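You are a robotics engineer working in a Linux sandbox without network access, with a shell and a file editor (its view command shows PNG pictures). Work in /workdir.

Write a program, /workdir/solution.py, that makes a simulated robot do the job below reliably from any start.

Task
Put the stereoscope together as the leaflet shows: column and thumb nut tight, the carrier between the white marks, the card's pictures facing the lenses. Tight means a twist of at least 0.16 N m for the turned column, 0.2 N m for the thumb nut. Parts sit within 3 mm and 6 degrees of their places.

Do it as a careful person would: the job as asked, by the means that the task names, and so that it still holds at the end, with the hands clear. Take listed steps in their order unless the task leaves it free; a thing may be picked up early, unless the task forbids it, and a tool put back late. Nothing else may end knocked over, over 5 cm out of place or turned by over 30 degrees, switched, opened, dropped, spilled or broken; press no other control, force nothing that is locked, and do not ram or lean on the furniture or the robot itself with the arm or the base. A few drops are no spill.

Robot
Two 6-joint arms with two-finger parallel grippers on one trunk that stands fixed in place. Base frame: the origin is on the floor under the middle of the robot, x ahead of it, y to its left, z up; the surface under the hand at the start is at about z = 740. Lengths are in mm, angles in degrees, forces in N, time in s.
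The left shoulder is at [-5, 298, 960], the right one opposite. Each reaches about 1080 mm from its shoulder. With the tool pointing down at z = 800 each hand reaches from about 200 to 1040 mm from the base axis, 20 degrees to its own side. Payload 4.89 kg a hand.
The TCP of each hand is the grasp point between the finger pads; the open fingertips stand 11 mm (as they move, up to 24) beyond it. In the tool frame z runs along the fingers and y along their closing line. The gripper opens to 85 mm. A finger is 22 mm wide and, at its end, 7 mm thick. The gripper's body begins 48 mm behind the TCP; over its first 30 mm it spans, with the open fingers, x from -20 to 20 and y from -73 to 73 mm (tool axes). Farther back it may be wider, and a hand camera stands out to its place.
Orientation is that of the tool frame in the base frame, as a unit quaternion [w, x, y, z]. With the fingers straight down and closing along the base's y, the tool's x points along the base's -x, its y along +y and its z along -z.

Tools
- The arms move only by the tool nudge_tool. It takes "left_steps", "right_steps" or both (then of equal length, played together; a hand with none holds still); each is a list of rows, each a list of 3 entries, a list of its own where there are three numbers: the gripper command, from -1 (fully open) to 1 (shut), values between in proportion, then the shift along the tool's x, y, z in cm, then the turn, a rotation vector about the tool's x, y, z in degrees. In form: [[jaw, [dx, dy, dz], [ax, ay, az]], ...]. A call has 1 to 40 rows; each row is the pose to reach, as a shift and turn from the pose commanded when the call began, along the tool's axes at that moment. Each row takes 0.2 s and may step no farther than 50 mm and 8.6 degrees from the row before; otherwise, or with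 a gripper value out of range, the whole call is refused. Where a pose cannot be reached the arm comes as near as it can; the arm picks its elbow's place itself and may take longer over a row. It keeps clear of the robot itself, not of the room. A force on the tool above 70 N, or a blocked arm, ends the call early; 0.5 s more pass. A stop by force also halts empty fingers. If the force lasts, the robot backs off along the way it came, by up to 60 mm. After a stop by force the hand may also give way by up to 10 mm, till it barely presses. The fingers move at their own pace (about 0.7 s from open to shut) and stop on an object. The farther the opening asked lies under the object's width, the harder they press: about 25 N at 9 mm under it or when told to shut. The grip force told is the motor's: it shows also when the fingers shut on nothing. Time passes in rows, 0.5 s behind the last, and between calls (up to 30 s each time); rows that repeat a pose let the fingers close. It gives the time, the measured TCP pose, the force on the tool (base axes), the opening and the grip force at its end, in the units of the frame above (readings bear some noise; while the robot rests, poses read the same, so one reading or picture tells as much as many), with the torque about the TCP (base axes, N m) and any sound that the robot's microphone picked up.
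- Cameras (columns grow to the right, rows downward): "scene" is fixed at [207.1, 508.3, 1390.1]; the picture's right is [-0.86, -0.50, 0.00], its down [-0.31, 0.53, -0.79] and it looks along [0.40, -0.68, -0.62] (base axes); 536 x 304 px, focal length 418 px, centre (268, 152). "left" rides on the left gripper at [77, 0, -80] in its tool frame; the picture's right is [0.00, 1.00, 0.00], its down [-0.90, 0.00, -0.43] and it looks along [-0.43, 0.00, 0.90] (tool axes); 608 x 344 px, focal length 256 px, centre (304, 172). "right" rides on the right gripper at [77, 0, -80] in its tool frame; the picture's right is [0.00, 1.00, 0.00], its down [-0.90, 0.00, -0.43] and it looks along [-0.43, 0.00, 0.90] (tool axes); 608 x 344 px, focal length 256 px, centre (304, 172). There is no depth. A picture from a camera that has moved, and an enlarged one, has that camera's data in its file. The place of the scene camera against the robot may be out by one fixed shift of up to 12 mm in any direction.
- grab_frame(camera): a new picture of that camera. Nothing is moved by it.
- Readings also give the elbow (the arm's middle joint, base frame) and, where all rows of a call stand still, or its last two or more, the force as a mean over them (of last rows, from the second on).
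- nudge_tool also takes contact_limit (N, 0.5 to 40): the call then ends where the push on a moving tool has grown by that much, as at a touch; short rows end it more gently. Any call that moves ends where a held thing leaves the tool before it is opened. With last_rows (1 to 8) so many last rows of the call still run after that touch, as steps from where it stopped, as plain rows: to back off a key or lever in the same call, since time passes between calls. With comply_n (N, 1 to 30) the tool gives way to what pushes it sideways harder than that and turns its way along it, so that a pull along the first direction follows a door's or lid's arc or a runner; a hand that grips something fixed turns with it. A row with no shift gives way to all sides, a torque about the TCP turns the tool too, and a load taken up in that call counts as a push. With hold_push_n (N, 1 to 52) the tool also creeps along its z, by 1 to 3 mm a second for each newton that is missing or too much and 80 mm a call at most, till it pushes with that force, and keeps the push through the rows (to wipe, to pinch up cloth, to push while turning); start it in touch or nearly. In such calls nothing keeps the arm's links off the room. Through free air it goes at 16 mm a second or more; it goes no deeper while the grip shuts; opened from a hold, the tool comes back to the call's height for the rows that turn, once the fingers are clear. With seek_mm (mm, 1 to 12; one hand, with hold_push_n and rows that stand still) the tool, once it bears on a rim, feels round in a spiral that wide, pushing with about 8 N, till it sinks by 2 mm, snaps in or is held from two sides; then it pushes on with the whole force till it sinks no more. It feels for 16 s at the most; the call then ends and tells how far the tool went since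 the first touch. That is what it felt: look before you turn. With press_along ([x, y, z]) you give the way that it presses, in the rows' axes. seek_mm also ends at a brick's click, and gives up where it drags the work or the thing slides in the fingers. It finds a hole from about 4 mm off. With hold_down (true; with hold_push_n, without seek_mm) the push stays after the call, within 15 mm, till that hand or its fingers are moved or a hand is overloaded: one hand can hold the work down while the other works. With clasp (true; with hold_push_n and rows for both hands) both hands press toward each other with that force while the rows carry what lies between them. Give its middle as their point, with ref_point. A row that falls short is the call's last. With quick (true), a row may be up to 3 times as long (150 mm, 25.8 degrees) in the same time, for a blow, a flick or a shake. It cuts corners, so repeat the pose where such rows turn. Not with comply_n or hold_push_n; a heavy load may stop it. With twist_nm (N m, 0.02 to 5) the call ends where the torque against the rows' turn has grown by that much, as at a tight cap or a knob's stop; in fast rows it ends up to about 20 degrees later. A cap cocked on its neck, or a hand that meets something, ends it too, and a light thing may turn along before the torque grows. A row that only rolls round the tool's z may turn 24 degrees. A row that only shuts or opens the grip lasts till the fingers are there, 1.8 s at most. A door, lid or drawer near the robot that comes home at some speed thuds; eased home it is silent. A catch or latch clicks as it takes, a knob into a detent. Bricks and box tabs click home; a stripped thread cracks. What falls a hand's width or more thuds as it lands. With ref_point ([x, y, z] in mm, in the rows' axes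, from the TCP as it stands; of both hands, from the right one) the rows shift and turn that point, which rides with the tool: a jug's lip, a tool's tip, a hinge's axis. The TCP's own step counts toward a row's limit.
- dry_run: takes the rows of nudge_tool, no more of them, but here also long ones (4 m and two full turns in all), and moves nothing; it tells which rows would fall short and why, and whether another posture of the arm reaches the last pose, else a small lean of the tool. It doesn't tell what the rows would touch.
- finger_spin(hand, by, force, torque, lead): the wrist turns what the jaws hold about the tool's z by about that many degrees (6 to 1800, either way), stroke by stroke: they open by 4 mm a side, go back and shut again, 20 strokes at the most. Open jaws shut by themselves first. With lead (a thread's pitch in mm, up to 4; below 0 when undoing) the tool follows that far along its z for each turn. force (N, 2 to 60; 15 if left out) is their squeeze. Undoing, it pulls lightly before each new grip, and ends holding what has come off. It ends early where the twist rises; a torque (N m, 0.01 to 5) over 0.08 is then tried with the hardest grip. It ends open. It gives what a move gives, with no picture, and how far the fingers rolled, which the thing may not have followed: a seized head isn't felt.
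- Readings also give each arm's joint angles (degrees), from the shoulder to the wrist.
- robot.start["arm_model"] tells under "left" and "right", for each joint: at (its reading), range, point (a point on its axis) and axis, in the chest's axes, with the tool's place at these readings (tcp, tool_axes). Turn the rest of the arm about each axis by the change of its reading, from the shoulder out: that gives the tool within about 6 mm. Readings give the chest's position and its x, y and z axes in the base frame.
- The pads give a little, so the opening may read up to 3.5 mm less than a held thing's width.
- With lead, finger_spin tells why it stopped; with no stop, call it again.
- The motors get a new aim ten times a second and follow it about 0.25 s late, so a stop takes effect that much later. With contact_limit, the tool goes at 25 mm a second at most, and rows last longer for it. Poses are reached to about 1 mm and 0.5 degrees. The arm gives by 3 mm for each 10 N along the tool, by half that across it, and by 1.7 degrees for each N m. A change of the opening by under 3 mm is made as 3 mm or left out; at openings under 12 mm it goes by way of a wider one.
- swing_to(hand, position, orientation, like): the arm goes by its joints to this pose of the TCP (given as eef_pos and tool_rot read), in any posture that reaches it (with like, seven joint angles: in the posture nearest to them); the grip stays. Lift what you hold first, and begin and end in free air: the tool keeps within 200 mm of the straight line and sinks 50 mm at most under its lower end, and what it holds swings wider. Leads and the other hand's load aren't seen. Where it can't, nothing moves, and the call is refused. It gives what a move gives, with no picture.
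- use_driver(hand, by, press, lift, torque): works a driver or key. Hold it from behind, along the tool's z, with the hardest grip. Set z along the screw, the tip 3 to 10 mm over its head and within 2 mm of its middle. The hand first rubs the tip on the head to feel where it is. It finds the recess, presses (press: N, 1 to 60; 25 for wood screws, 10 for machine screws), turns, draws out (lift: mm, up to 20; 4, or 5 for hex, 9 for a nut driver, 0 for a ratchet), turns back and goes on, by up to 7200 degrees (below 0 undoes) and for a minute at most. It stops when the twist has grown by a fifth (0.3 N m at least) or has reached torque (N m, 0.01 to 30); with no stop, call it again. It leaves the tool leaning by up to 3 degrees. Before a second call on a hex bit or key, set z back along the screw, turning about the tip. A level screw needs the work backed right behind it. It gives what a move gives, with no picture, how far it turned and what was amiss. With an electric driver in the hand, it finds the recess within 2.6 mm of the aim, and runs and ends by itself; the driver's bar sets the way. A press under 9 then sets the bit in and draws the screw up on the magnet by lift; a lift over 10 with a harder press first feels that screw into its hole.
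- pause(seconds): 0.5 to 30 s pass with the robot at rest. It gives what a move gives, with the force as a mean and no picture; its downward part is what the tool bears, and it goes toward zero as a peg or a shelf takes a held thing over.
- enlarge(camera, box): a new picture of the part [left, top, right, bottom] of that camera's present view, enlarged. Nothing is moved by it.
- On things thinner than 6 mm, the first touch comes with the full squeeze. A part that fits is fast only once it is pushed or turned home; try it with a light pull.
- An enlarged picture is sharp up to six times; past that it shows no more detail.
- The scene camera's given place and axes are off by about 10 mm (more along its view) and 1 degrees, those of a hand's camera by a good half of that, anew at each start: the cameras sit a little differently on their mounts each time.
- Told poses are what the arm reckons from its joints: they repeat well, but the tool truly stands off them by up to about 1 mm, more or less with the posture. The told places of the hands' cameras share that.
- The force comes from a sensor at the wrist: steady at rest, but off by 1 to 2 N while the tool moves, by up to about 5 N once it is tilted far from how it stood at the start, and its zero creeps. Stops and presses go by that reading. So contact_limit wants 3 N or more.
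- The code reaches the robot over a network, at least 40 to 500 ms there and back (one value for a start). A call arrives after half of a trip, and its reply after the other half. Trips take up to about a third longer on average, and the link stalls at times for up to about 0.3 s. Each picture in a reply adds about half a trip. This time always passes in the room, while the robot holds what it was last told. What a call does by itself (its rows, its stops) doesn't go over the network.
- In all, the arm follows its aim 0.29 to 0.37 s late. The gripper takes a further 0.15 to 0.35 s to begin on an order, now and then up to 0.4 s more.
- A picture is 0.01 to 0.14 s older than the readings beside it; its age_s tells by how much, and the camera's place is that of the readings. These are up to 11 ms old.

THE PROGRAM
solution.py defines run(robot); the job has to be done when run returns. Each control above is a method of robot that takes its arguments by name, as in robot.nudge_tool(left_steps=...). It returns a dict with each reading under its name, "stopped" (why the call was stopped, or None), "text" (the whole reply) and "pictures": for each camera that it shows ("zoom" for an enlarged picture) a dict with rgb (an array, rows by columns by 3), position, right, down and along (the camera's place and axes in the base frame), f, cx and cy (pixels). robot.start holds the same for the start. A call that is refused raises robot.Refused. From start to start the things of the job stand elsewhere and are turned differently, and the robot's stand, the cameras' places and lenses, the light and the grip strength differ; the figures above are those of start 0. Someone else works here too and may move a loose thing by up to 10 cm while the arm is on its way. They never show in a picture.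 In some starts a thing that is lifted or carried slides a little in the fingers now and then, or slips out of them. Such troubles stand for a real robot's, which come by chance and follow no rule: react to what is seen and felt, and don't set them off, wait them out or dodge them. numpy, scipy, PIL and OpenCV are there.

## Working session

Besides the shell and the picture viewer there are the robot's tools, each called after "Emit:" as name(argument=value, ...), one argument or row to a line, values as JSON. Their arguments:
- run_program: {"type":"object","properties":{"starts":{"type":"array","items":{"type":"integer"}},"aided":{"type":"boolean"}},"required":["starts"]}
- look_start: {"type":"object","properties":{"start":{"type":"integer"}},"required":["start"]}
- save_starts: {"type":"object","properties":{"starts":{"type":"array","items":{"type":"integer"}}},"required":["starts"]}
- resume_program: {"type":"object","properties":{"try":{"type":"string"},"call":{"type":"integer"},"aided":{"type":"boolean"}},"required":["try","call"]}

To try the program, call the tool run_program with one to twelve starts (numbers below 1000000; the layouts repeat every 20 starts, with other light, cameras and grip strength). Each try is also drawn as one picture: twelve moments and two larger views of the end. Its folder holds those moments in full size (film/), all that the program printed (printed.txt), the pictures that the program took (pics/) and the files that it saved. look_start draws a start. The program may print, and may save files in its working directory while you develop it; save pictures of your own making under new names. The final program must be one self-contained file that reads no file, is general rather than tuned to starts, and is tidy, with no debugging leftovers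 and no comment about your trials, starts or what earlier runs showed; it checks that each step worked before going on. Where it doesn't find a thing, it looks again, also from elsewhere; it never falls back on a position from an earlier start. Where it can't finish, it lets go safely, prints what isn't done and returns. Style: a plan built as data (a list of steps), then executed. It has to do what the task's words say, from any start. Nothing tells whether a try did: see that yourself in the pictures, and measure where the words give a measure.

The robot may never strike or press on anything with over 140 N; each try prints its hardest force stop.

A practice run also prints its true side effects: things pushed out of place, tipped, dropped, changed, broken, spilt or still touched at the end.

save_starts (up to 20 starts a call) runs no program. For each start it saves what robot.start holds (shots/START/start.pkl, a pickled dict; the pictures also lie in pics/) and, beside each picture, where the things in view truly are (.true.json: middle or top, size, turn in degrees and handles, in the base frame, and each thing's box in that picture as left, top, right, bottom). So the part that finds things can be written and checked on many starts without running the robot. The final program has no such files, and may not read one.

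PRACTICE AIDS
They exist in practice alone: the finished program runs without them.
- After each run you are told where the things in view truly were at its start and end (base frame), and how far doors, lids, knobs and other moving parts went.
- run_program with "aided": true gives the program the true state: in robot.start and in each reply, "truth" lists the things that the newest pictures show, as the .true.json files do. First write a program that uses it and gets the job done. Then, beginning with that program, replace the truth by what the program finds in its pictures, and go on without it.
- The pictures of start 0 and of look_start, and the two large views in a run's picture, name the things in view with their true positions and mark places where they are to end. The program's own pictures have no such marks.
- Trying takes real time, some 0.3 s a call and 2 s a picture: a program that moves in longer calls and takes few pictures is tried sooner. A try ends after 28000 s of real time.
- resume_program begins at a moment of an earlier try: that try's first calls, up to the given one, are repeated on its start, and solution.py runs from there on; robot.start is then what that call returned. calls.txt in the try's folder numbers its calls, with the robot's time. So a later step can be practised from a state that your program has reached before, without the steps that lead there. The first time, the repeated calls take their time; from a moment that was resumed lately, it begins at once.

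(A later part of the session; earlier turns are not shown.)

Emit:
run_program(
  starts=[230,231,233,235,237,242,243,246,247,249],
  aided=false,
)

```text
start 230: the program ran to its end; ended at 790 s after 392 calls; force stops 0; side effects: none; picture: runs/055_start230/film.png
truly, at the start (base frame, mm): iron foot middle [738.0, -246.0, 759.0], turned -177.0 degrees; slide rail middle [891.0, -138.0, 751.0], turned 90.0 degrees; eye hood middle [533.0, 117.0, 771.0], turned 32.0 degrees; lens board middle [659.0, -22.0, 777.0], turned -84.0 degrees; framed lens middle [731.0, -384.0, 779.0], turned 2.0 degrees; framed lens middle [735.0, -474.0, 779.0], turned 2.0 degrees; dividing fin middle [609.0, -131.0, 770.0], turned 166.0 degrees; card carrier middle [778.0, 55.0, 769.0], turned -1.0 degrees; stereo card middle [803.0, -426.0, 790.0], turned 2.0 degrees; turned column middle [585.0, -260.0, 799.0], turned -75.0 degrees; thumb nut middle [519.0, -308.0, 747.0], turned -112.0 degrees; new wheel middle [655.0, 325.0, 764.0], turned -90.0 degrees; peg board middle [730.0, 325.0, 752.0], turned -90.0 degrees; corroded wheel middle [805.0, 325.0, 764.0], turned -90.0 degrees; slotted holder middle [768.0, -427.0, 748.0], turned -88.0 degrees
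truly, at the end (base frame, mm): iron foot middle [738.0, -246.0, 759.0], turned -177.0 degrees; slide rail middle [729.0, -250.0, 871.0], turned -152.0 degrees; eye hood middle [843.0, -189.0, 903.0], turned -152.0 degrees; lens board middle [813.0, -205.0, 909.0], turned -152.0 degrees; framed lens middle [827.0, -232.0, 925.0], turned 28.0 degrees; framed lens middle [798.0, -178.0, 925.0], turned 28.0 degrees; dividing fin middle [785.0, -220.0, 902.0], turned -152.0 degrees; card carrier middle [650.0, -293.0, 889.0], turned -152.0 degrees; stereo card middle [650.0, -293.0, 929.0], turned -152.0 degrees; turned column middle [738.0, -246.0, 825.0], turned 71.0 degrees; thumb nut middle [738.0, -246.0, 879.0], turned 42.0 degrees
carrier: the carrier is not where it was
The stereoscope is put together.

start 231: the program ran to its end; ended at 929 s after 437 calls; force stops 0; side effects: none; picture: runs/055_start231/film.png
truly, at the start (base frame, mm): iron foot middle [740.0, -193.0, 759.0], turned 5.0 degrees; slide rail middle [877.0, -184.0, 751.0], turned -90.0 degrees; eye hood middle [497.0, -4.0, 771.0], turned 44.0 degrees; lens board middle [759.0, 31.0, 777.0], turned 31.0 degrees; framed lens middle [725.0, -374.0, 779.0], turned 7.0 degrees; framed lens middle [736.0, -463.0, 779.0], turned 7.0 degrees; dividing fin middle [571.0, -102.0, 770.0], turned -88.0 degrees; card carrier middle [858.0, 116.0, 769.0], turned 6.0 degrees; stereo card middle [800.0, -410.0, 790.0], turned 7.0 degrees; turned column middle [604.0, -297.0, 799.0], turned -93.0 degrees; thumb nut middle [510.0, -345.0, 747.0], turned -54.0 degrees; new wheel middle [655.0, 325.0, 764.0], turned -90.0 degrees
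truly, at the end (base frame, mm): iron foot middle [740.0, -193.0, 759.0], turned 4.0 degrees; slide rail middle [748.0, -188.0, 871.0], turned 34.0 degrees; eye hood middle [642.0, -261.0, 903.0], turned 34.0 degrees; lens board middle [669.0, -241.0, 909.0], turned 34.0 degrees; framed lens middle [652.0, -215.0, 925.0], turned -146.0 degrees; framed lens middle [686.0, -266.0, 925.0], turned -146.0 degrees; dividing fin middle [696.0, -224.0, 902.0], turned -146.0 degrees; card carrier middle [822.0, -137.0, 889.0], turned 34.0 degrees; stereo card middle [822.0, -137.0, 929.0], turned 34.0 degrees; turned column middle [740.0, -193.0, 825.0], turned 97.0 degrees; thumb nut middle [740.0, -193.0, 879.0], turned 107.0 degrees
board: the right arm was stopped (stopped in row 6 (right hand): the held thing left the tool; the commanded pose is now the measured one)
The stereoscope is put together.

start 233: the program ran to its end; ended at 768 s after 377 calls; force stops 0; side effects: none; picture: runs/055_start233/film.png
truly, at the start (base frame, mm): iron foot middle [616.0, -187.0, 759.0], turned -32.0 degrees; slide rail middle [879.0, -254.0, 751.0], turned -93.0 degrees; eye hood middle [523.0, 9.0, 771.0], turned -147.0 degrees; lens board middle [668.0, 162.0, 777.0], turned -73.0 degrees; framed lens middle [746.0, -388.0, 779.0], turned -6.0 degrees; framed lens middle [736.0, -477.0, 779.0], turned -6.0 degrees; dividing fin middle [778.0, -82.0, 770.0], turned 24.0 degrees; card carrier middle [744.0, 38.0, 769.0], turned 108.0 degrees; stereo card middle [811.0, -441.0, 790.0], turned -6.0 degrees; turned column middle [603.0, -309.0, 799.0], turned -90.0 degrees; thumb nut middle [609.0, -413.0, 747.0], turned -115.0 degrees; new wheel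 middle [655.0, 325.0, 764.0], turned -90.0 degrees
truly, at the end (base frame, mm): iron foot middle [616.0, -187.0, 759.0], turned -33.0 degrees; slide rail middle [625.0, -191.0, 871.0], turned -26.0 degrees; eye hood middle [509.0, -135.0, 903.0], turned -26.0 degrees; lens board middle [539.0, -149.0, 909.0], turned -26.0 degrees; framed lens middle [553.0, -121.0, 925.0], turned 153.0 degrees; framed lens middle [525.0, -177.0, 925.0], turned -26.0 degrees; dividing fin middle [568.0, -164.0, 902.0], turned -26.0 degrees; card carrier middle [705.0, -230.0, 889.0], turned 154.0 degrees; stereo card middle [706.0, -229.0, 929.0], turned -26.0 degrees; turned column middle [616.0, -187.0, 825.0], turned 101.0 degrees; thumb nut middle [616.0, -187.0, 879.0], turned 55.0 degrees
The stereoscope is put together.

start 235: the program ran to its end; ended at 774 s after 359 calls; force stops 0; side effects: none; picture: runs/055_start235/film.png
truly, at the start (base frame, mm): iron foot middle [761.0, -244.0, 759.0], turned -111.0 degrees; slide rail middle [895.0, -194.0, 751.0], turned -88.0 degrees; eye hood middle [652.0, 49.0, 771.0], turned -35.0 degrees; lens board middle [549.0, -53.0, 777.0], turned -87.0 degrees; framed lens middle [781.0, -419.0, 779.0], turned 3.0 degrees; framed lens middle [786.0, -509.0, 779.0], turned 3.0 degrees; dividing fin middle [772.0, -41.0, 770.0], turned -41.0 degrees; card carrier middle [832.0, 94.0, 769.0], turned -2.0 degrees; stereo card middle [854.0, -460.0, 790.0], turned 3.0 degrees; turned column middle [612.0, -241.0, 799.0], turned -120.0 degrees; thumb nut middle [662.0, -387.0, 747.0], turned -78.0 degrees; new wheel middle [655.0, 325.0, 764.0], turned -90.0 degrees; peg board middle [730.0, 325.0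, 752.0], turned -90.0 degrees; corroded wheel middle [805.0, 325.0, 764.0], turned -90.0 degrees
truly, at the end (base frame, mm): iron foot middle [761.0, -243.0, 759.0], turned -111.0 degrees; slide rail middle [772.0, -241.0, 871.0], turned 12.0 degrees; eye hood middle [646.0, -268.0, 903.0], turned 12.0 degrees; lens board middle [679.0, -261.0, 909.0], turned -169.0 degrees; framed lens middle [673.0, -231.0, 925.0], turned 11.0 degrees; framed lens middle [684.0, -292.0, 925.0], turned 12.0 degrees; dividing fin middle [710.0, -255.0, 902.0], turned 12.0 degrees; card carrier middle [860.0, -222.0, 889.0], turned -169.0 degrees; stereo card middle [859.0, -222.0, 929.0], turned 11.0 degrees; turned column middle [761.0, -243.0, 825.0], turned 32.0 degrees; thumb nut middle [761.0, -243.0, 879.0], turned 75.0 degrees
The stereoscope is put together.

start 237: the program ran to its end; ended at 56 s after 33 calls; force stops 0; side effects: none; picture: runs/055_start237/film.png
truly, at the start (base frame, mm): iron foot middle [644.0, -290.0, 759.0], turned -86.0 degrees; slide rail middle [816.0, -264.0, 751.0], turned -89.0 degrees; eye hood middle [523.0, -101.0, 771.0], turned 2.0 degrees; lens board middle [494.0, -308.0, 777.0], turned -129.0 degrees; framed lens middle [666.0, -509.0, 779.0], turned 5.0 degrees; framed lens middle [673.0, -599.0, 779.0], turned 5.0 degrees; dividing fin middle [646.0, -117.0, 770.0], turned 71.0 degrees; card carrier middle [730.0, 42.0, 769.0], turned 64.0 degrees; stereo card middle [740.0, -549.0, 790.0], turned 5.0 degrees; turned column middle [580.0, -405.0, 799.0], turned -114.0 degrees; thumb nut middle [600.0, -527.0, 747.0], turned -124.0 degrees; new wheel middle [605.0, 225.0, 764.0], turned -90.0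 degrees; peg board middle [680.0, 225.0, 752.0], turned -90.0 degrees
truly, at the end (base frame, mm): iron foot middle [644.0, -290.0, 759.0], turned -86.0 degrees; slide rail middle [816.0, -264.0, 751.0], turned -89.0 degrees; eye hood middle [523.0, -101.0, 771.0], turned 2.0 degrees; lens board middle [494.0, -308.0, 777.0], turned -129.0 degrees; framed lens middle [666.0, -509.0, 779.0], turned 5.0 degrees; framed lens middle [673.0, -599.0, 779.0], turned 5.0 degrees; dividing fin middle [646.0, -117.0, 770.0], turned 71.0 degrees; card carrier middle [730.0, 42.0, 769.0], turned 64.0 degrees; stereo card middle [740.0, -549.0, 790.0], turned 5.0 degrees; turned column middle [580.0, -405.0, 799.0], turned -114.0 degrees; thumb nut middle [600.0, -527.0, 747.0], turned -124.0 degrees; knurled nut middle [660.0, 402.0, 831.0], turned -90.0 degrees; dial bridge middle [660.0, 490.0, 830.0], turned -90.0 degrees; escape wheel middle [651.0, 436.0, 805.0], turned -90.0 degrees; third wheel middle [666.0, 466.0, 798.0], turned -90.0 degrees
column: there is no free way for the right arm
column: there is no free way for the right arm
column: there is no free way for the right arm
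column: there is no free way for the right arm
column: there is no free way for the right arm
column: there is no free way for the right arm
column: there is no free way for the right arm
column: there is no free way for the right arm
column: there is no free way for the right arm
column: there is no free way for the right arm
column: there is no free way for the right arm
column: there is no free way for the right arm
column: there is no free way for the right arm
column: there is no free way for the right arm
column: there is no free way for the right arm
column: there is no free way for the right arm
Not done: column, rail, nut, hood, board, lens 1, lens 2, fin, carrier, card

start 242: the program ran to its end; ended at 757 s after 369 calls; force stops 0; side effects: none; picture: runs/055_start242/film.png
truly, at the start (base frame, mm): iron foot middle [747.0, -136.0, 759.0], turned 157.0 degrees; slide rail middle [903.0, -69.0, 751.0], turned -92.0 degrees; eye hood middle [580.0, -178.0, 771.0], turned -88.0 degrees; lens board middle [632.0, 65.0, 777.0], turned -97.0 degrees; framed lens middle [751.0, -371.0, 779.0], turned 12.0 degrees; framed lens middle [770.0, -459.0, 779.0], turned 12.0 degrees; dividing fin middle [782.0, 11.0, 770.0], turned 74.0 degrees; card carrier middle [844.0, 79.0, 769.0], turned 1.0 degrees; stereo card middle [829.0, -401.0, 790.0], turned 12.0 degrees; turned column middle [610.0, -271.0, 799.0], turned -122.0 degrees; thumb nut middle [679.0, -419.0, 747.0], turned -104.0 degrees; new wheel middle [655.0, 325.0, 764.0], turned -90.0 degrees; peg board middle [730.0, 325.0, 752.0], turned -90.0 degrees; corroded wheel middle [805.0, 325.0, 764.0], turned -90.0 degrees; slotted holder middle [795.0, -408.0, 748.0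], turned -78.0 degrees
truly, at the end (base frame, mm): iron foot middle [747.0, -137.0, 759.0], turned 156.0 degrees; slide rail middle [755.0, -142.0, 871.0], turned -29.0 degrees; eye hood middle [642.0, -79.0, 903.0], turned -29.0 degrees; lens board middle [672.0, -96.0, 909.0], turned -29.0 degrees; framed lens middle [686.0, -69.0, 925.0], turned 151.0 degrees; framed lens middle [656.0, -123.0, 925.0], turned 151.0 degrees; dividing fin middle [699.0, -111.0, 902.0], turned -29.0 degrees; card carrier middle [834.0, -185.0, 889.0], turned -29.0 degrees; stereo card middle [834.0, -184.0, 929.0], turned -29.0 degrees; turned column middle [747.0, -136.0, 825.0], turned 62.0 degrees; thumb nut middle [747.0, -136.0, 879.0], turned 85.0 degrees
The stereoscope is put together.

start 243: the program ran to its end; ended at 756 s after 350 calls; force stops 0; side effects: none; picture: runs/055_start243/film.png
truly, at the start (base frame, mm): iron foot middle [620.0, -138.0, 759.0], turned -173.0 degrees; slide rail middle [805.0, -185.0, 751.0], turned -94.0 degrees; eye hood middle [405.0, 22.0, 771.0], turned 138.0 degrees; lens board middle [601.0, -28.0, 777.0], turned 91.0 degrees; framed lens middle [650.0, -341.0, 779.0], turned -5.0 degrees; framed lens middle [643.0, -431.0, 779.0], turned -5.0 degrees; dividing fin middle [629.0, 55.0, 770.0], turned 24.0 degrees; card carrier middle [735.0, 98.0, 769.0], turned -5.0 degrees; stereo card middle [716.0, -392.0, 790.0], turned -5.0 degrees; turned column middle [485.0, -239.0, 799.0], turned -104.0 degrees; thumb nut middle [619.0, -238.0, 747.0], turned 64.0 degrees; new wheel middle [555.0, 325.0, 764.0], turned -90.0 degrees; peg board middle [630.0, 325.0, 752.0], turned -90.0 degrees; corroded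 wheel middle [705.0, 325.0, 764.0], turned -90.0 degrees; slotted holder middle [681.0, -389.0, 748.0], turned -95.0 degrees
truly, at the end (base frame, mm): iron foot middle [620.0, -138.0, 759.0], turned -173.0 degrees; slide rail middle [610.0, -136.0, 871.0], turned 172.0 degrees; eye hood middle [738.0, -153.0, 903.0], turned 172.0 degrees; lens board middle [704.0, -149.0, 909.0], turned 172.0 degrees; framed lens middle [700.0, -179.0, 925.0], turned 171.0 degrees; framed lens middle [709.0, -118.0, 925.0], turned 172.0 degrees; dividing fin middle [673.0, -145.0, 902.0], turned -8.0 degrees; card carrier middle [521.0, -125.0, 889.0], turned -8.0 degrees; stereo card middle [522.0, -125.0, 929.0], turned 172.0 degrees; turned column middle [620.0, -138.0, 825.0], turned 61.0 degrees; thumb nut middle [620.0, -138.0, 879.0], turned -161.0 degrees; new wheel middle [555.0, 325.0, 764.0], turned -90.0 degrees
The stereoscope is put together.

start 246: the program ran to its end; ended at 865 s after 380 calls; force stops 0; side effects: none; picture: runs/055_start246/film.png
truly, at the start (base frame, mm): iron foot middle [748.0, -240.0, 759.0], turned -156.0 degrees; slide rail middle [880.0, -245.0, 751.0], turned -90.0 degrees; eye hood middle [589.0, -85.0, 771.0], turned -68.0 degrees; lens board middle [959.0, 13.0, 777.0], turned -171.0 degrees; framed lens middle [774.0, -469.0, 779.0], turned 4.0 degrees; framed lens middle [780.0, -559.0, 779.0], turned 4.0 degrees; dividing fin middle [807.0, -11.0, 770.0], turned 67.0 degrees; card carrier middle [869.0, 38.0, 769.0], turned 5.0 degrees; stereo card middle [847.0, -510.0, 790.0], turned 4.0 degrees; turned column middle [681.0, -367.0, 799.0], turned -70.0 degrees; thumb nut middle [566.0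, -444.0, 747.0], turned -96.0 degrees; slotted holder middle [812.0, -512.0, 748.0], turned -86.0 degrees; new wheel middle [655.0, 275.0, 764.0], turned -90.0 degrees
truly, at the end (base frame, mm): iron foot middle [748.0, -240.0, 759.0], turned -156.0 degrees; slide rail middle [757.0, -235.0, 871.0], turned 30.0 degrees; eye hood middle [646.0, -300.0, 903.0], turned 31.0 degrees; lens board middle [675.0, -284.0, 909.0], turned -149.0 degrees; framed lens middle [659.0, -257.0, 925.0], turned 30.0 degrees; framed lens middle [690.0, -310.0, 925.0], turned 31.0 degrees; dividing fin middle [702.0, -267.0, 902.0], turned 30.0 degrees; card carrier middle [834.0, -190.0, 889.0], turned -150.0 degrees; stereo card middle [833.0, -188.0, 929.0], turned 30.0 degrees; turned column middle [748.0, -240.0, 825.0], turned 106.0 degrees; thumb nut middle [748.0, -240.0, 879.0], turned 54.0 degrees
The stereoscope is put together.

start 247: the program ran to its end; ended at 1110 s after 373 calls; force stops 0; side effects: none; picture: runs/055_start247/film.png
truly, at the start (base frame, mm): iron foot middle [467.0, -174.0, 759.0], turned 63.0 degrees; slide rail middle [801.0, -373.0, 751.0], turned 92.0 degrees; eye hood middle [519.0, 59.0, 771.0], turned -134.0 degrees; lens board middle [355.0, -73.0, 777.0], turned 3.0 degrees; framed lens middle [657.0, -396.0, 779.0], turned -3.0 degrees; framed lens middle [652.0, -486.0, 779.0], turned -3.0 degrees; dividing fin middle [531.0, 155.0, 770.0], turned -4.0 degrees; card carrier middle [719.0, -18.0, 769.0], turned 59.0 degrees; stereo card middle [725.0, -445.0, 790.0], turned -3.0 degrees; turned column middle [613.0, -291.0, 756.0], turned -1.0 degrees; thumb nut middle [569.0, -406.0, 747.0], turned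 -92.0 degrees; new wheel middle [555.0, 325.0, 764.0], turned -90.0 degrees; peg board middle [630.0, 325.0, 752.0], turned -90.0 degrees; corroded wheel middle [705.0, 325.0, 764.0], turned -90.0 degrees
truly, at the end (base frame, mm): iron foot middle [467.0, -173.0, 759.0], turned 63.0 degrees; slide rail middle [760.0, -339.0, 758.0], turned 109.0 degrees; eye hood middle [519.0, 59.0, 771.0], turned -134.0 degrees; lens board middle [355.0, -73.0, 777.0], turned 3.0 degrees; framed lens middle [657.0, -397.0, 779.0], turned -3.0 degrees; framed lens middle [652.0, -486.0, 779.0], turned -3.0 degrees; dividing fin middle [531.0, 155.0, 770.0], turned -4.0 degrees; card carrier middle [719.0, -18.0, 769.0], turned 59.0 degrees; stereo card middle [724.0, -445.0, 790.0], turned -3.0 degrees; turned column middle [467.0, -173.0, 825.0], turned -27.0 degrees; thumb nut middle [569.0, -406.0, 747.0], turned -92.0 degrees; new wheel middle [555.0, 325.0, 764.0], turned -90.0 degrees
rail: the right arm was stopped (stopped in row 6 (right hand): the held thing left the tool; the commanded pose is now the measured one)
rail: there is no way to get at the rail
rail: there is no way to get at the rail
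rail: there is no way to get at the rail
rail: there is no way to get at the rail
rail: there is no way to get at the rail
rail: there is no way to get at the rail
rail: there is no way to get at the rail
rail: there is no way to get at the rail
rail: there is no way to get at the rail
rail: there is no way to get at the rail
rail: there is no way to get at the rail
rail: there is no way to get at the rail
rail: there is no way to get at the rail
rail: there is no way to get at the rail
rail: there is no way to get at the rail
Not done: rail, nut, hood, board, lens 1, lens 2, fin, carrier, card

start 249: the program ran to its end; ended at 751 s after 364 calls; force stops 0; side effects: none; picture: runs/055_start249/film.png
truly, at the start (base frame, mm): iron foot middle [579.0, -132.0, 759.0], turned -37.0 degrees; slide rail middle [905.0, -118.0, 751.0], turned -85.0 degrees; eye hood middle [653.0, 37.0, 771.0], turned 22.0 degrees; lens board middle [584.0, 164.0, 777.0], turned 81.0 degrees; framed lens middle [718.0, -311.0, 779.0], turned 3.0 degrees; framed lens middle [723.0, -401.0, 779.0], turned 3.0 degrees; dividing fin middle [549.0, -6.0, 770.0], turned 90.0 degrees; card carrier middle [786.0, 97.0, 769.0], turned -8.0 degrees; stereo card middle [791.0, -352.0, 790.0], turned 3.0 degrees; turned column middle [657.0, -270.0, 799.0], turned -62.0 degrees; thumb nut middle [650.0, -397.0, 747.0], turned 108.0 degrees; new wheel middle [655.0, 325.0, 764.0], turned -90.0 degrees; slotted holder middle [756.0, -354.0, 748.0], turned -87.0 degrees; peg board middle [730.0, 325.0, 752.0], turned -90.0 degrees
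truly, at the end (base frame, mm): iron foot middle [579.0, -132.0, 759.0], turned -37.0 degrees; slide rail middle [571.0, -128.0, 871.0], turned 154.0 degrees; eye hood middle [687.0, -185.0, 903.0], turned 154.0 degrees; lens board middle [656.0, -170.0, 909.0], turned 154.0 degrees; framed lens middle [643.0, -198.0, 925.0], turned -26.0 degrees; framed lens middle [670.0, -142.0, 925.0], turned 154.0 degrees; dividing fin middle [627.0, -155.0, 902.0], turned 154.0 degrees; card carrier middle [490.0, -89.0, 889.0], turned -26.0 degrees; stereo card middle [491.0, -88.0, 929.0], turned 154.0 degrees; turned column middle [579.0, -132.0, 825.0], turned 106.0 degrees; thumb nut middle [579.0, -132.0, 879.0], turned -83.0 degrees
The stereoscope is put together.
```

```bash
cd /workdir; ls runs/055_start237 runs/055_start237/pics | head -80; cat runs/055_start237/calls.txt | cut -c1-260 | head -50; ls dev dev/src
```

```text
runs/055_start237:
calls.txt
film
film.png
pics
printed.txt
solution.py

runs/055_start237/pics:
000_left.json
000_left.png
000_right.json
000_right.png
000_scene.json
000_scene.png
1 3.7 s nudge_tool
2 5.2 s nudge_tool
3 7.3 s nudge_tool
4 9.1 s nudge_tool
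5 11.1 s nudge_tool
6 12.8 s nudge_tool
7 14.8 s nudge_tool
8 16.5 s nudge_tool
9 18.6 s nudge_tool
10 20.3 s nudge_tool
11 22.4 s nudge_tool
12 24.2 s nudge_tool
13 26.2 s nudge_tool
14 28.2 s nudge_tool
15 30.2 s nudge_tool
16 32.2 s nudge_tool
17 33.7 s nudge_tool
18 35.4 s nudge_tool
19 36.4 s nudge_tool
20 38.0 s nudge_tool
21 39.1 s nudge_tool
22 40.8 s nudge_tool
23 41.9 s nudge_tool
24 43.6 s nudge_tool
25 44.7 s nudge_tool
26 46.4 s nudge_tool
27 47.4 s nudge_tool
28 49.2 s nudge_tool
29 50.2 s nudge_tool
30 51.9 s nudge_tool
31 52.9 s nudge_tool
32 54.6 s nudge_tool
33 55.6 s nudge_tool
dev:
_all.py
base.py
cal0.pkl
cal1.pkl
dims.py
e1.py
e10.py
e11.py
e12.py
e13.py
e14.py
e15.py
e16.py
e17.py
e2.py
e3.py
e4.py
e5.py
e6.py
e7.py
e8.py
e9.py
ed.py
events.py
fake.py
fk.sh
harness.py
log.sh
m.py
mk.py
mont.py
mounts.pkl
ortho.py
ov.py
ov0.png
ov1.png
ov2.png
ov3.png
ov4.png
r1.py
src
st.py
stress.sh
sum.sh
t.png
t1.png
t1.py
t2.png
t2.py
t3.png
t3.py
t4.py
t5.py
t6.py
t7.py
t8.py
t9.py
tools.py
truth0.json
truth1.json
truth10.json
truth11.json
truth12.json
truth13.json
truth14.json
truth15.json
truth16.json
truth18.json
truth19.json
truth2.json
truth3.json
truth4.json
truth5.json
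truth6.json
truth7.json
truth8.json
truth9.json

dev/src:
10_geom.py
15_parts.py
20_vision.py
25_hand.py
30_search.py
40_room.py
50_bench.py
60_job.py
```

View /workdir/runs/055_start237/film.png

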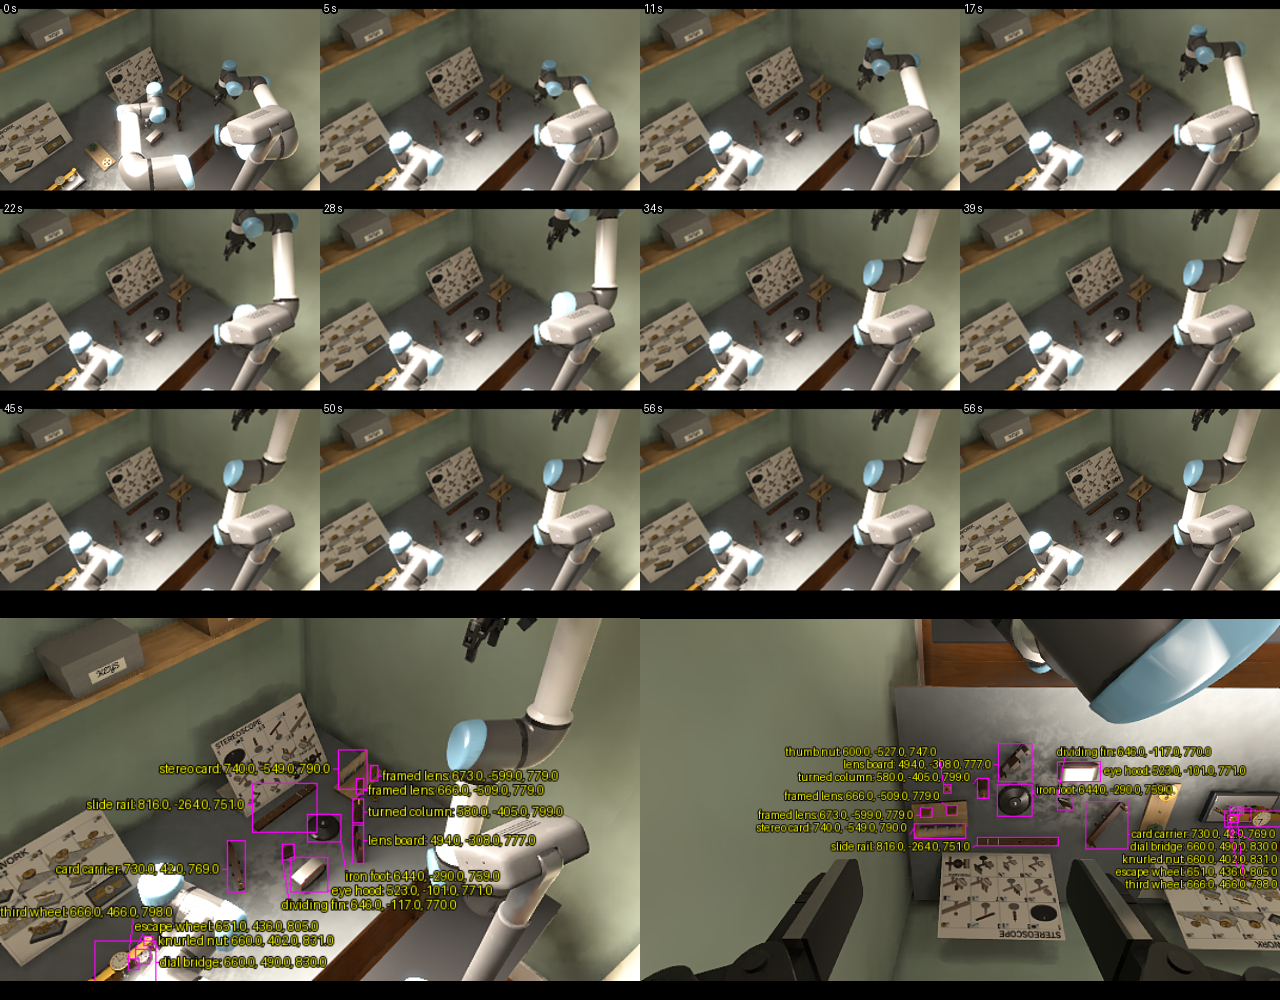

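View /workdir/runs/055_start247/film.png

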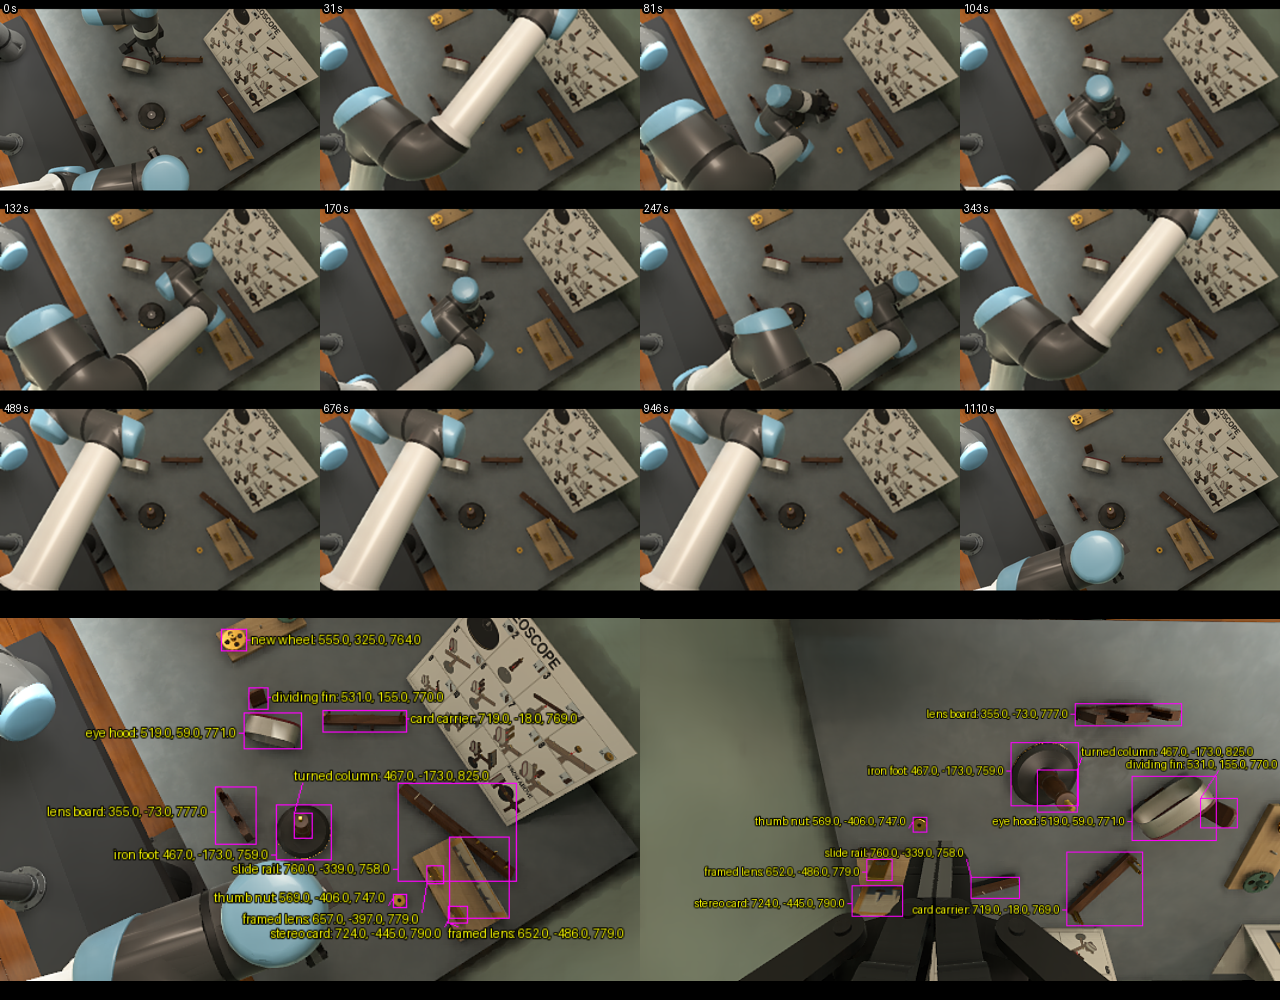

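```bash
cd /workdir; cat dev/src/40_room.py; grep -n "no free way" -B62 -A25 dev/src/50_bench.py; cat dev/fk.sh; cat runs/055_start237/pics/000_right.json; ls shots | tr '\n' ' '
```

```text
# ----------------------------------------------------------------------------------------------------------------
# Planning: free ways, grips and viewpoints
# ----------------------------------------------------------------------------------------------------------------

NEIGHBOURS = Shape([box((-700, 300), (30, 700), (0, 40), 'air'), box((-700, 300), (160, 700), (0, 130), 'air'),
                    box((0, 300), (100, 700), (0, 270), 'air')], spacing=200)
OVER_TABLE = Shape([box(1200, 1200, (0, 90), 'air')], spacing=500)
OVER_RAIL = Shape([box((-150, 170), 65, (0, 95), 'air')], spacing=200)
PARKED = dict(left=shift(380, 380, 1130) @ DOWN, right=shift(380, -340, 1130) @ DOWN)


def space(a, b):
    """The least distance between two sets of balls."""
    return (cdist(a[:, :3], b[:, :3]) - a[:, 3:] - b[:, 3]).min()


@dataclass
class Grasp:
    """How an arm takes a part (the part then lying at start), and the pose in which it is to leave it."""
    arm: Arm
    hold: Hold
    lean: float
    tool: np.ndarray
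    start: np.ndarray
    end: np.ndarray
    cost: float


class Room:
    """What stands on the table, and where the arms may go."""
    HOVER, TRANSIT, SNUG, SAG = 70.0, 105.0, 1.4, 25.0
    # The room wanted on a way, at best and at least: from things, from the other arm, and under a load that has slid.
    MARGINS = (13.5, 13.5, 3), (6, 13.5, -10)
    # Near its ends a way may be as tight as they are, down to a limit, which is waived for an arm that is hemmed in.
    TIGHTEST, HEMMED_IN = (-20, -20, -50), (-95, -95, -95)

    def __init__(self, arms):
        self.arms, self.bodies, self.fences = arms, {}, []
        self.wall, self.front, self.back = -1000.0, 0.0, 1200.0
        self.tried = collections.Counter()

    def fence_in(self):
        """Keeps the arms out of the place to the left of the parts, and from behind the leaflet."""
        leaflet = self.bodies['leaflet'].balls()
        left = max(body.balls()[:, 1].max() for body in self.bodies.values())
        self.fences = [Body(NEIGHBOURS, shift(leaflet[:, 0].min(), left, TABLE))]
        self.back = leaflet[:, 0].max() + 10

    @contextlib.contextmanager
    def wary(self):
        """For a while, keeps the arms out of all places where a lost part may stand: on the table and on the rail."""
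        fences, rails = self.fences, [body for body in self.bodies.values() if body.kind == 'rail']
        self.fences = fences + [Body(OVER_TABLE, shift(z=TABLE))] + [Body(OVER_RAIL, rail.pose) for rail in rails]
        try:
            yield
        finally:
            self.fences = fences

    def other(self, arm):
        return self.arms[1 - self.arms.index(arm)]

    def others(self, *left_out):
        busy = list(left_out) + [arm.load.body for arm in self.arms if arm.load]
        return [body for body in self.bodies.values() if body not in busy] + self.fences

    def clearance(self, balls, bodies):
        low, high = (balls[:, :3] - balls[:, 3:]).min(0), (balls[:, :3] + balls[:, 3:]).max(0)
        near = [b for b in bodies if norm(np.clip(b.middle, low, high) - b.middle) < b.shape.radius + 40]
        table = (np.maximum(balls[:, 2] - TABLE, self.front - balls[:, 0]) - balls[:, 3]).min()
        return min([table, low[1] - self.wall - 10, self.back - high[0]] + [body.clearance(balls) for body in near])

    def room_at(self, arm, pose, opening, bodies, cargo=()):
        """How much room there is round an arm, its hand and its cargo (balls in the tool frame) at a pose."""
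        links = arm.links(pose)
        if links is None:
            return -100.0
        hand = placed(pose, np.vstack([hand_balls(round(opening)), *cargo]))
        return min(self.clearance(links, bodies) - 3, self.clearance(hand, bodies))

    def room_below(self, arm, pose, bodies):
        """How much room would be left round the arm's load at a pose if it slid down in the fingers."""
        return self.clearance(placed(raised(pose, -self.SAG), arm.cargo), bodies) if arm.load else 40.0

    def route(self, arm, goal):
        """Poses that lead the arm and what it holds to the goal, or None."""
        bodies, cargo = self.others(), arm.cargo
        still = self.other(arm).bulk(self.other(arm).pose)

        def room(pose):
            return np.array([self.room_at(arm, pose, arm.opening, bodies, [cargo]), space(arm.bulk(pose), still),
                             self.room_below(arm, pose, bodies)])

        def above(pose, height):
            pose = raised(pose, max(0.0, height - pose[2, 3]))
            inward = unit((arm.base - pose[:3, 3]) * (1, 1, 0))
            return next((p for p in (shift(*inward * d) @ pose for d in range(0, 200, 20)) if arm.links(p) is not None),
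                        pose)

        def wanted(pose):
            ends = (start, leaving), (goal, arriving)
            return np.min([margins] + [least - 1.5 for end, least in ends if apart(end, pose) < 80], 0)

        if room(goal)[0] < -2:
            return None
        start = above(arm.pose, 0)
        leavings = np.maximum(room(start), (self.TIGHTEST, self.HEMMED_IN))
        arriving = np.maximum(room(goal), self.TIGHTEST)
        hanging = np.vstack([hand_balls(round(arm.opening)), cargo])
        low = max(TABLE + self.TRANSIT + pose[2, 3] - placed(pose, hanging)[:, 2].min() for pose in (start, goal))
        low = low if apart(start, goal) > 120 else 0.0
        top = max(start[2, 3], goal[2, 3], low)
        centre = arm.rolled(np.array([560, arm.base[1] * 0.45, 1120]), -UP, (arm.roll(start) + arm.roll(goal)) / 2)
        detours = [[above(start, h), above(goal, h)] for h in (low, top, top + 40, top + 90, top + 150, top + 220)]
        detours += [[above(start, h), centre, above(goal, h)] for h in (top + 40, 1060, 1130)]
        backed = [pose @ shift(z=-100) for pose in (start, goal)]
        detours += [[backed[0], above(backed[0], h), above(backed[1], h), backed[1]] for h in (top + 90, top + 220)]
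        detours += [[shift(*way) @ start, above(shift(*way) @ start, h), above(goal, h)]
                    for distance in (50, 100) for way in circle(distance, 0, sides=8) for h in (top + 10, top + 90)]
        for leaving, margins, detour in itertools.product(np.unique(leavings, axis=0)[::-1], self.MARGINS, detours):
            corners = [start] + detour + [goal]
            legs = [(a, b) for a, b in zip(corners, corners[1:]) if max(gap(a, b)) > 0.5] or [(start, goal)]
            if all((room(pose) >= wanted(pose)).all() for a, b in legs for pose in arm.swing(a, b, 16, 6)):
                legs = [(arm.pose, start)] + legs if apart(arm.pose, start) > 1 else legs
                return [pose for a, b in legs for pose in arm.swing(a, b, *((36, 7) if arm.load else (44, 14))) + [b]]
        return None

    def crowds(self, arm, pose):
        """Whether an arm would come too near the other, parked one on its way down to a pose."""
        parked = self.other(arm).bulk(PARKED[self.other(arm).side])
        return space(arm.bulk(raised(pose @ shift(z=-self.HOVER), 170)), parked) < 15

    def handling_cost(self, arm, hold, tool, part, pose, rise, bodies):
        """The cost of gripping or releasing a part at a pose and moving it up from there, or None if that won't go."""
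        at = straightened(part.kind, pose) @ tool
        lean, slant, least = angle(at[:3, 2], -UP), abs(at[2, 1]), 40.0
        if lean > 62 or (slant > 0.62 and not hold.prise) or any(arm.links(raised(at, h)) is None for h in (0, rise)):
            return None
        if self.crowds(arm, at):
            return None
        itself = [] if hold.inside else [replace(part, pose=pose)]
        checks = [(at, hold.approach, bodies + itself), (at, hold.width, bodies)]
        checks += [(at @ shift(z=-self.HOVER * share), hold.approach, bodies) for share in (1, 0.5)]
        checks += [(raised(at, rise * share), hold.width, bodies) for share in (0.5, 1)]
        for there, opening, near in checks:
            least = min(least, self.room_at(arm, there, opening, near))
            if least < self.SNUG:
                return None
        return lean / 60 + max(0.0, lean - 45) / 25 + 3 * slant + (arm.roll(at) / 200) ** 2 + max(0.0, 5 - least) / 20

    def grasp(self, part, ends, rise, bodies, fitting=True, start=None):
        """The best way to bring a part from where it lies to one of the poses in ends, or None.

        Fitting is left to the right arm, and to the holds that are made for it. Ways that were tried count as worse.
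        """
        start, turns, best = part.pose if start is None else start, likenesses(part.kind), None
        holds = [hold for hold in HOLDS[part.kind]
                 if (hold.fitting or not fitting) and (not hold.prise or is_flat_card(part.kind, start))]
        options = [(hold.cost + hold.fitting * abs(lean) / 60 + (arm.side == 'left')
                    + 0.3 * self.tried[arm, hold, lean], arm, hold, lean, flip)
                   for arm in self.arms[:1 if fitting else 2] for hold in holds
                   for lean in hold.leans for flip in (SIDES if len(turns) == 1 else [1])]
        for cost, arm, hold, lean, flip in sorted(options, key=lambda option: option[0]):
            if best and cost > best.cost - 0.3:
                break
            tool, chosen = hold.tool(lean, flip), []
            for poses, there in (([start], hold.way_in(tool)[0]), (ends, tool)):
                rated = [(self.handling_cost(arm, hold, there, part, p @ t, rise, bodies), p @ t)
                         for p in poses for t in turns]
                rated = [r for r in rated if r[0] is not None]
                if not rated:
                    break
                chosen.append(min(rated, key=lambda r: r[0]))
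            else:
                total = cost + chosen[0][0] + chosen[1][0]
                if not best or total < best.cost:
                    best = Grasp(arm, hold, lean, tool, chosen[0][1], chosen[1][1], total)
        return best

    def rolls(self, arm, position, opening, bodies):
        """The widest range over which the last joint can turn a hand that points down there."""
        free = [(self.room_at(arm, arm.rolled(position, -UP, roll), opening, bodies) > self.SNUG, roll)
                for roll in range(-160, 161, 10)]
        runs = [[roll for _, roll in run] for is_free, run in itertools.groupby(free, lambda f: f[0]) if is_free]
        widest = max(runs, key=len, default=[])
        if len(widest) < 8:
            raise Trouble('there is no room to turn the hand')
        return widest[0], widest[-1]

    def open_ground(self, part):
        """A place on the table for the part, with much room round it."""
        taken = np.vstack([body.balls() for body in self.others(part)])[:, :2]
        grid = np.array(list(itertools.product(range(440, 741, 20), np.arange(self.wall + 240, 60, 20))))
        room = cdist(grid, taken).min(1) - part.shape.radius
        return shift(*grid[np.argmax(np.minimum(room, 70) - 0.08 * norm(grid - (570, -150), axis=1))], TABLE)

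    def can_slide(self, arm, opening, poses, bodies):
        """Whether a hand can come down on the first of the poses, go through them all and draw back from the last."""
        hovers = [raised(poses[end], 13) @ shift(z=-self.HOVER * share) for end in (0, -1) for share in (0, 0.5, 1)]
        return (all(self.room_at(arm, pose, opening, bodies) > 5 for pose in hovers)
                and not any(self.crowds(arm, poses[end]) for end in (0, -1))
                and all(self.room_at(arm, pose, opening, bodies) > self.SNUG for pose in poses))

    def drag(self, part):
        """How to slide a cramped part into the open: an arm, its opening, and its poses with the tips on the part."""
        if self.is_slotted(part):
            raise Trouble(f'there is no way to get at the {part.kind} in the holder')
        bodies, balls = self.others(part), part.balls()
        taken = np.vstack([apply(body.pose, body.shape.skin[::5]) for body in bodies if body not in self.fences])
        room = np.clip(min(body.clearance(balls) for body in bodies), -1, 3) - 2

        def openness(way):
            points = balls[:, :3] + way
            free = cdist(points, taken, w=(1, 1, 0.05)).min()
            return (min(70, free, (points[:, 1].min() - self.wall) / 2, points[:, 0].min() - 360)
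                    - 0.1 * norm(way) - 0.08 * norm(points[:, :2].mean(0) - (570, -150)))

        ways = sorted(np.vstack([circle(distance, 0, sides=16) for distance in (60, 100, 150)]), key=openness)[:-25:-1]
        ways = [way for way in ways if all(body.clearance(balls + np.r_[way * share, 0]) > room
                                           for share in np.linspace(0.1, 1, 10) for body in bodies)]
        top = apply(part.pose, part.shape.skin[part.shape.skin_normals @ part.pose[2, :3] > 0.85])
        spots = top[np.argsort(norm(top[:, :2] - part.middle[:2], axis=1))][::1 + len(top) // 14]
        options = itertools.product(spots, (0, 30, 45, 58), self.arms)
        for spot, lean, arm in sorted(options, key=lambda o: (self.tried[o[1:]] // 2, o[2].side == 'left')):
            for bearing, roll in itertools.product(range(0, 360, 30), (0, 180, 90, -90) if lean else [0]):
                axes = turn(z=bearing) @ turn(y=lean) @ DOWN @ turn(z=roll)
                tips = placed(axes, hand_balls(0)[hand_balls(0)[:, 3] == 1])[:, :3] - UP
                pose = shift(*spot - tips[tips[:, 2] < tips[:, 2].min() + 0.3].mean(0)) @ axes
                bears = part.clearance(placed(raised(pose, 3), hand_balls(0))) > 0
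                for way in ways[:6] if bears and self.can_slide(arm, 0, [pose], bodies) else ():
                    if self.can_slide(arm, 0, [pose] + between(pose, shift(*way) @ pose, 20), bodies):
                        self.tried[lean, arm] += 1
                        return arm, 0, [pose, shift(*way) @ pose]
        raise Trouble(f'there is no way to get at the {part.kind}')

    def sweep(self, card, ends, rise):
        """Like drag, but it brings one end of a flat card over the table's front edge; None if that won't go."""
        arm, bodies, start, opening = self.arms[0], self.others(card), floor_under(card.kind, card.pose), 80
        if not is_flat_card(card.kind, card.pose) or start[2, 3] > TABLE + 4:
            return None
        start, lying = levelled(start, TABLE), inv(start) @ card.pose
        goals = [shift(self.front + 24, y, TABLE) @ turn(z=90 * side) for y in range(-450, 101, 50) for side in SIDES]
        goals = [goal for goal in goals if self.grasp(card, ends, rise, bodies, start=goal @ lying)]
        corners = [start[:2, 3], *itertools.product(np.arange(self.front + 70, 800, 70), range(-520, 101, 70))]
        ways = [(start, frame((*corner, TABLE), pose[:3, :3]), goal) for goal in goals for corner in corners
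                for pose in (start, start @ from_vector(to_vector(inv(start) @ goal) / 2), goal)]

        def effort(way):
            """The card turns with the fingertips only while it also travels."""
            legs = [gap(*way[:2]), gap(*way[1:])]
            return sum(length + 2 * swing + 2 * max(0.0, 3.5 * swing - length) for length, swing in legs)

        for way, flip in itertools.product(sorted(ways, key=effort), (0, 180)):
            tool = shift(y=32 * way[2][0, 1], z=fingertip(opening) + 2) @ turn(z=flip) @ DOWN
            poses = [start] + between(*way[:2], 20) + between(*way[1:], 20)
            if (self.can_slide(arm, opening, [pose @ tool for pose in poses], bodies)
                    and all(self.clearance(card.balls(raised(pose @ lying, 5)), bodies) > 4 for pose in poses)):
                return arm, opening, [pose @ tool for pose in way]
        return None

    def slots(self, kind, others):
        """The poses in the holder that are meant for such a part and are free."""
        if kind not in SLOTS or 'holder' not in self.bodies:
            return []
        poses = [self.bodies['holder'].pose @ t @ shift(*slot) for t in likenesses('holder') for slot in SLOTS[kind]]
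        return [pose for pose in poses if all(apart(pose, body.pose) > 60 for body in others if body.kind in SLOTS)]

    def is_slotted(self, body):
        return any(apart(slot, body.pose) < 8 and abs(slot - body.pose)[2, 3] < 4 for slot in self.slots(body.kind, []))

    def has_space_for(self, body, known):
        """Whether a body can be at its pose, with the known ones where they are."""
        points, slotted = body.balls(), self.is_slotted(body)
        solid = [other for other in known if body.kind != 'foot' and not (slotted and other.kind == 'holder')]
        return (points[:, 1].min() > self.wall - 10 and points[:, 0].max() < 1200 and points[:, 2].min() > TABLE - 7
                and body.middle[0] > self.front
                and (body.kind != 'leaflet' or points[:, 0].min() > 700)
                and not any(overlap(body, other) for other in solid + self.fences))

    def stands(self, part):
        """Upright poses in which a part can be put aside."""
        if part.kind == 'card':
            return self.slots('card', [])[:1]
        ground = self.open_ground(part)
        return [ground @ turn(z=yaw) for yaw in range(0, 360 // TURNS.get(part.kind, 1), 30)]

    def showing_places(self, arm, near):
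        """Tool poses near a given one at which the held part hangs over, and shows against, the bare table."""
        bodies, cargo = self.others(), arm.cargo

        def cost(pose):
            points, total = apply(pose, cargo[:, :3]), gap(pose, near)[0] / 450
            for eye, weight in (((pose @ CAMERA)[:3, 3], 1.0), (raised(pose, 1000)[:3, 3], 0.4)):
                behind = eye + (points - eye) * (eye[2] - TABLE - 1) / np.maximum(eye[2] - points[:, 2:], 10)
                total += weight * hidden(behind, eye, bodies).mean()
            return total

        ways = [way for height in (15, 60) for r in (0, 50, 100) for way in circle(r, height, sides=8 if r else 1)]
        poses = sorted((shift(*way) @ near for way in ways), key=cost)
        return (pose for pose in poses if self.room_at(arm, pose, arm.opening, bodies, [cargo]) > 18
                and self.room_below(arm, pose, bodies) > 5)

    def viewpoints(self, arm, points, earlier=()):
        """Tool poses from which the arm's camera sees the points well and from a new side, the best first.

        A thin upright thing is best seen on its face.
        """
        middle = (points.min(0) + points.max(0)) / 2
        distance = max(210.0, 1.5 * norm(points - middle, axis=1).max())
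        bodies, rated = self.others(), []
        face = np.linalg.eigh(np.cov(points[:, :2].T))[1][:, 0]
        face *= np.ptp(points[:, :2] @ face) < 10
        sought = np.c_[points, np.zeros(len(points))][::5]
        screens = [body for body in self.bodies.values() if body.clearance(sought) > 1.2]

        def slant(tool):
            sideways = unit(middle - (tool @ CAMERA)[:3, 3]) * (1, 1, 0)
            return sideways / max(0.43, norm(sideways))

        for bearing, lean, extra in itertools.product(range(0, 360, 30), (0, -20, 16), (0, 80, 160)):
            axes = turn(z=bearing) @ DOWN @ turn(y=lean)
            along = (axes @ CAMERA)[:3, 2]
            eye = middle - along * (distance + extra)
            pose = shift(*(eye - (axes @ CAMERA)[:3, 3])) @ axes
            if arm.links(pose) is not None:
                pairs = [(slant(pose), slant(tool)) for tool in earlier]
                novelty = min([0.7 * abs(np.cross(a, b)[2]) + 0.15 * norm(a - b) ** 2 for a, b in pairs] + [1.1])
                effort = abs(arm.roll(pose) - arm.roll(arm.pose)) / 400 + abs(lean) / 100 + extra / 200
                effort += 0.6 * (novelty < 0.03)
                merit = novelty + 1.5 * abs(along[:2] @ face) - 2 * hidden(points, eye, screens).mean()
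                rated.append((effort - merit, pose))
        for _, pose in sorted(rated, key=lambda r: r[0]):
            if self.room_at(arm, pose, arm.opening, bodies, [arm.cargo]) > 15:
                yield pose


1-# ----------------------------------------------------------------------------------------------------------------
2-# Looking, moving, taking and setting down
3-# ----------------------------------------------------------------------------------------------------------------
4-
5-# How far a thing may be from its expected pose in the hand, along and about the hand's axes.
6-RIGID = (0.02, 0.05, 0.05, 0.02, 0.02, 0.02)
7-GRIPPED = (1.5, 0.4, 1.5, 0.8, 1.5, 0.8)
8-UNMOVED = (0.15, 0.4, 0.15, 0.8, 0.15, 0.8)
9-SLID = (0.15, 0.4, 8, 0.8, 4, 0.8)
10-
11-
12-def sights(body, near=None, radius=45.0):
13-    """Points just off a body's upper skin: all over it, or round a place."""
14-    shape = body.shape
15-    points, normals = apply(body.pose, shape.skin + shape.skin_normals), shape.skin_normals @ body.pose[2, :3]
16-    keep = (normals > -0.5) & (near is None or norm(points[:, :2] - near[:2], axis=1) < radius)
17-    return points[keep][::1 + keep.sum() // 120]
18-
19-
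20-def confirm(body, views, spread, reach=6.0):
21-    """Fits a body to the close views in which nothing hides it; it is an error if the newest does not show it too."""
22-    before, views = body.pose, [view for view in views if Trace(view, body, 1.0).count > 20]
23-    if views and (locate(body, views, spread, reach) < 0.4 or edge_share(body, views[-1:]) < 0.27):
24-        body.pose = before
25-        raise Trouble(f'the {body.kind} is not where it was')
26-
27-
28-class Bench:
29-    """The two arms at the table."""
30-
31-    def __init__(self, robot):
32-        self.link = Link(robot)
33-        self.right, self.left = Arm(self.link, 'right'), Arm(self.link, 'left')
34-        self.room = Room([self.right, self.left])
35-        self.bodies = self.room.bodies
36-
37-    def go(self, arm, goals, **options):
38-        """Takes the tool to the first of the goals to which there is a free way."""
39-        for goal in goals:
40-            if max(gap(arm.pose, goal)) < 1.5:
41-                return
42-            route = self.room.route(arm, goal)
43-            if route:
44-                arm.move(route + [goal], quick=arm.load is None, **options)
45-                if gap(arm.pose, goal)[0] > 6:
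46-                    raise Trouble(f'the {arm.side} arm fell short')
47-                return
48:        raise Trouble(f'there is no free way for the {arm.side} arm')
49-
50-    def park(self, arm):
51-        if gap(arm.pose, PARKED[arm.side])[0] > 20:
52-            self.go(arm, [PARKED[arm.side]])
53-
54-    def travel(self, arm, goals):
55-        """Moves one arm, with the other one parked."""
56-        self.park(self.room.other(arm))
57-        self.go(arm, goals)
58-
59-    def picture(self, arm, points=None, margin=8.0):
60-        """A view of the points, or a whole one, from where the hand is."""
61-        if points is not None:
62-            points = np.vstack([points + (a * margin, b * margin, 0) for a in SIDES for b in SIDES])
63-        if arm.load:
64-            arm.load.body.pose = arm.pose @ arm.load.grip
65-        return arm.picture([replace(b) if arm.load and b is arm.load.body else b for b in self.bodies.values()], points)
66-
67-    def look_round(self, arm, points, count, earlier=(), margin=12.0):
68-        """Views of the points from that many sides, other than those of the earlier tool poses."""
69-        views = []
70-        for _ in range(count):
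71-            poses = self.room.viewpoints(arm, points, list(earlier) + [view.tool for view in views])
72-            self.travel(arm, itertools.islice(poses, 8))
73-            views.append(self.picture(arm, points, margin))
#!/bin/bash
# fk.sh layouts...  (two at a time)
cp /tmp/sol.py /tmp/sol_$$.py
printf '%s\n' "$@" | xargs -P ${P:-2} -I{} sh -c "rm -rf /tmp/fake{}; OMP_NUM_THREADS=1 timeout 1500 python3 /workdir/dev/fake.py {} /tmp/sol_$$.py > /tmp/f{}.txt 2>&1"
for n in "$@"; do tail -n 12 /tmp/f$n.txt; done
{"position": [232.5, -467.5, 1082.0], "right": [0.0003, 1.0, -0.0001], "down": [0.9011, -0.0002, 0.4338], "along": [0.4338, -0.0002, -0.9011], "f": 255.5, "cx": 304.0, "cy": 172.0, "age_s": 0.027}0 1 10 11 12 13 14 15 16 17 18 19 2 208 3 300 301 302 303 304 305 306 307 308 309 310 311 312 313 314 315 316 317 318 319 320 321 322 323 324 325 326 327 328 329 330 331 332 333 334 335 336 337 338 339 340 341 342 343 344 345 346 347 348 349 350 351 352 353 354 355 356 357 358 359 4 5 6 7 8 9 
```

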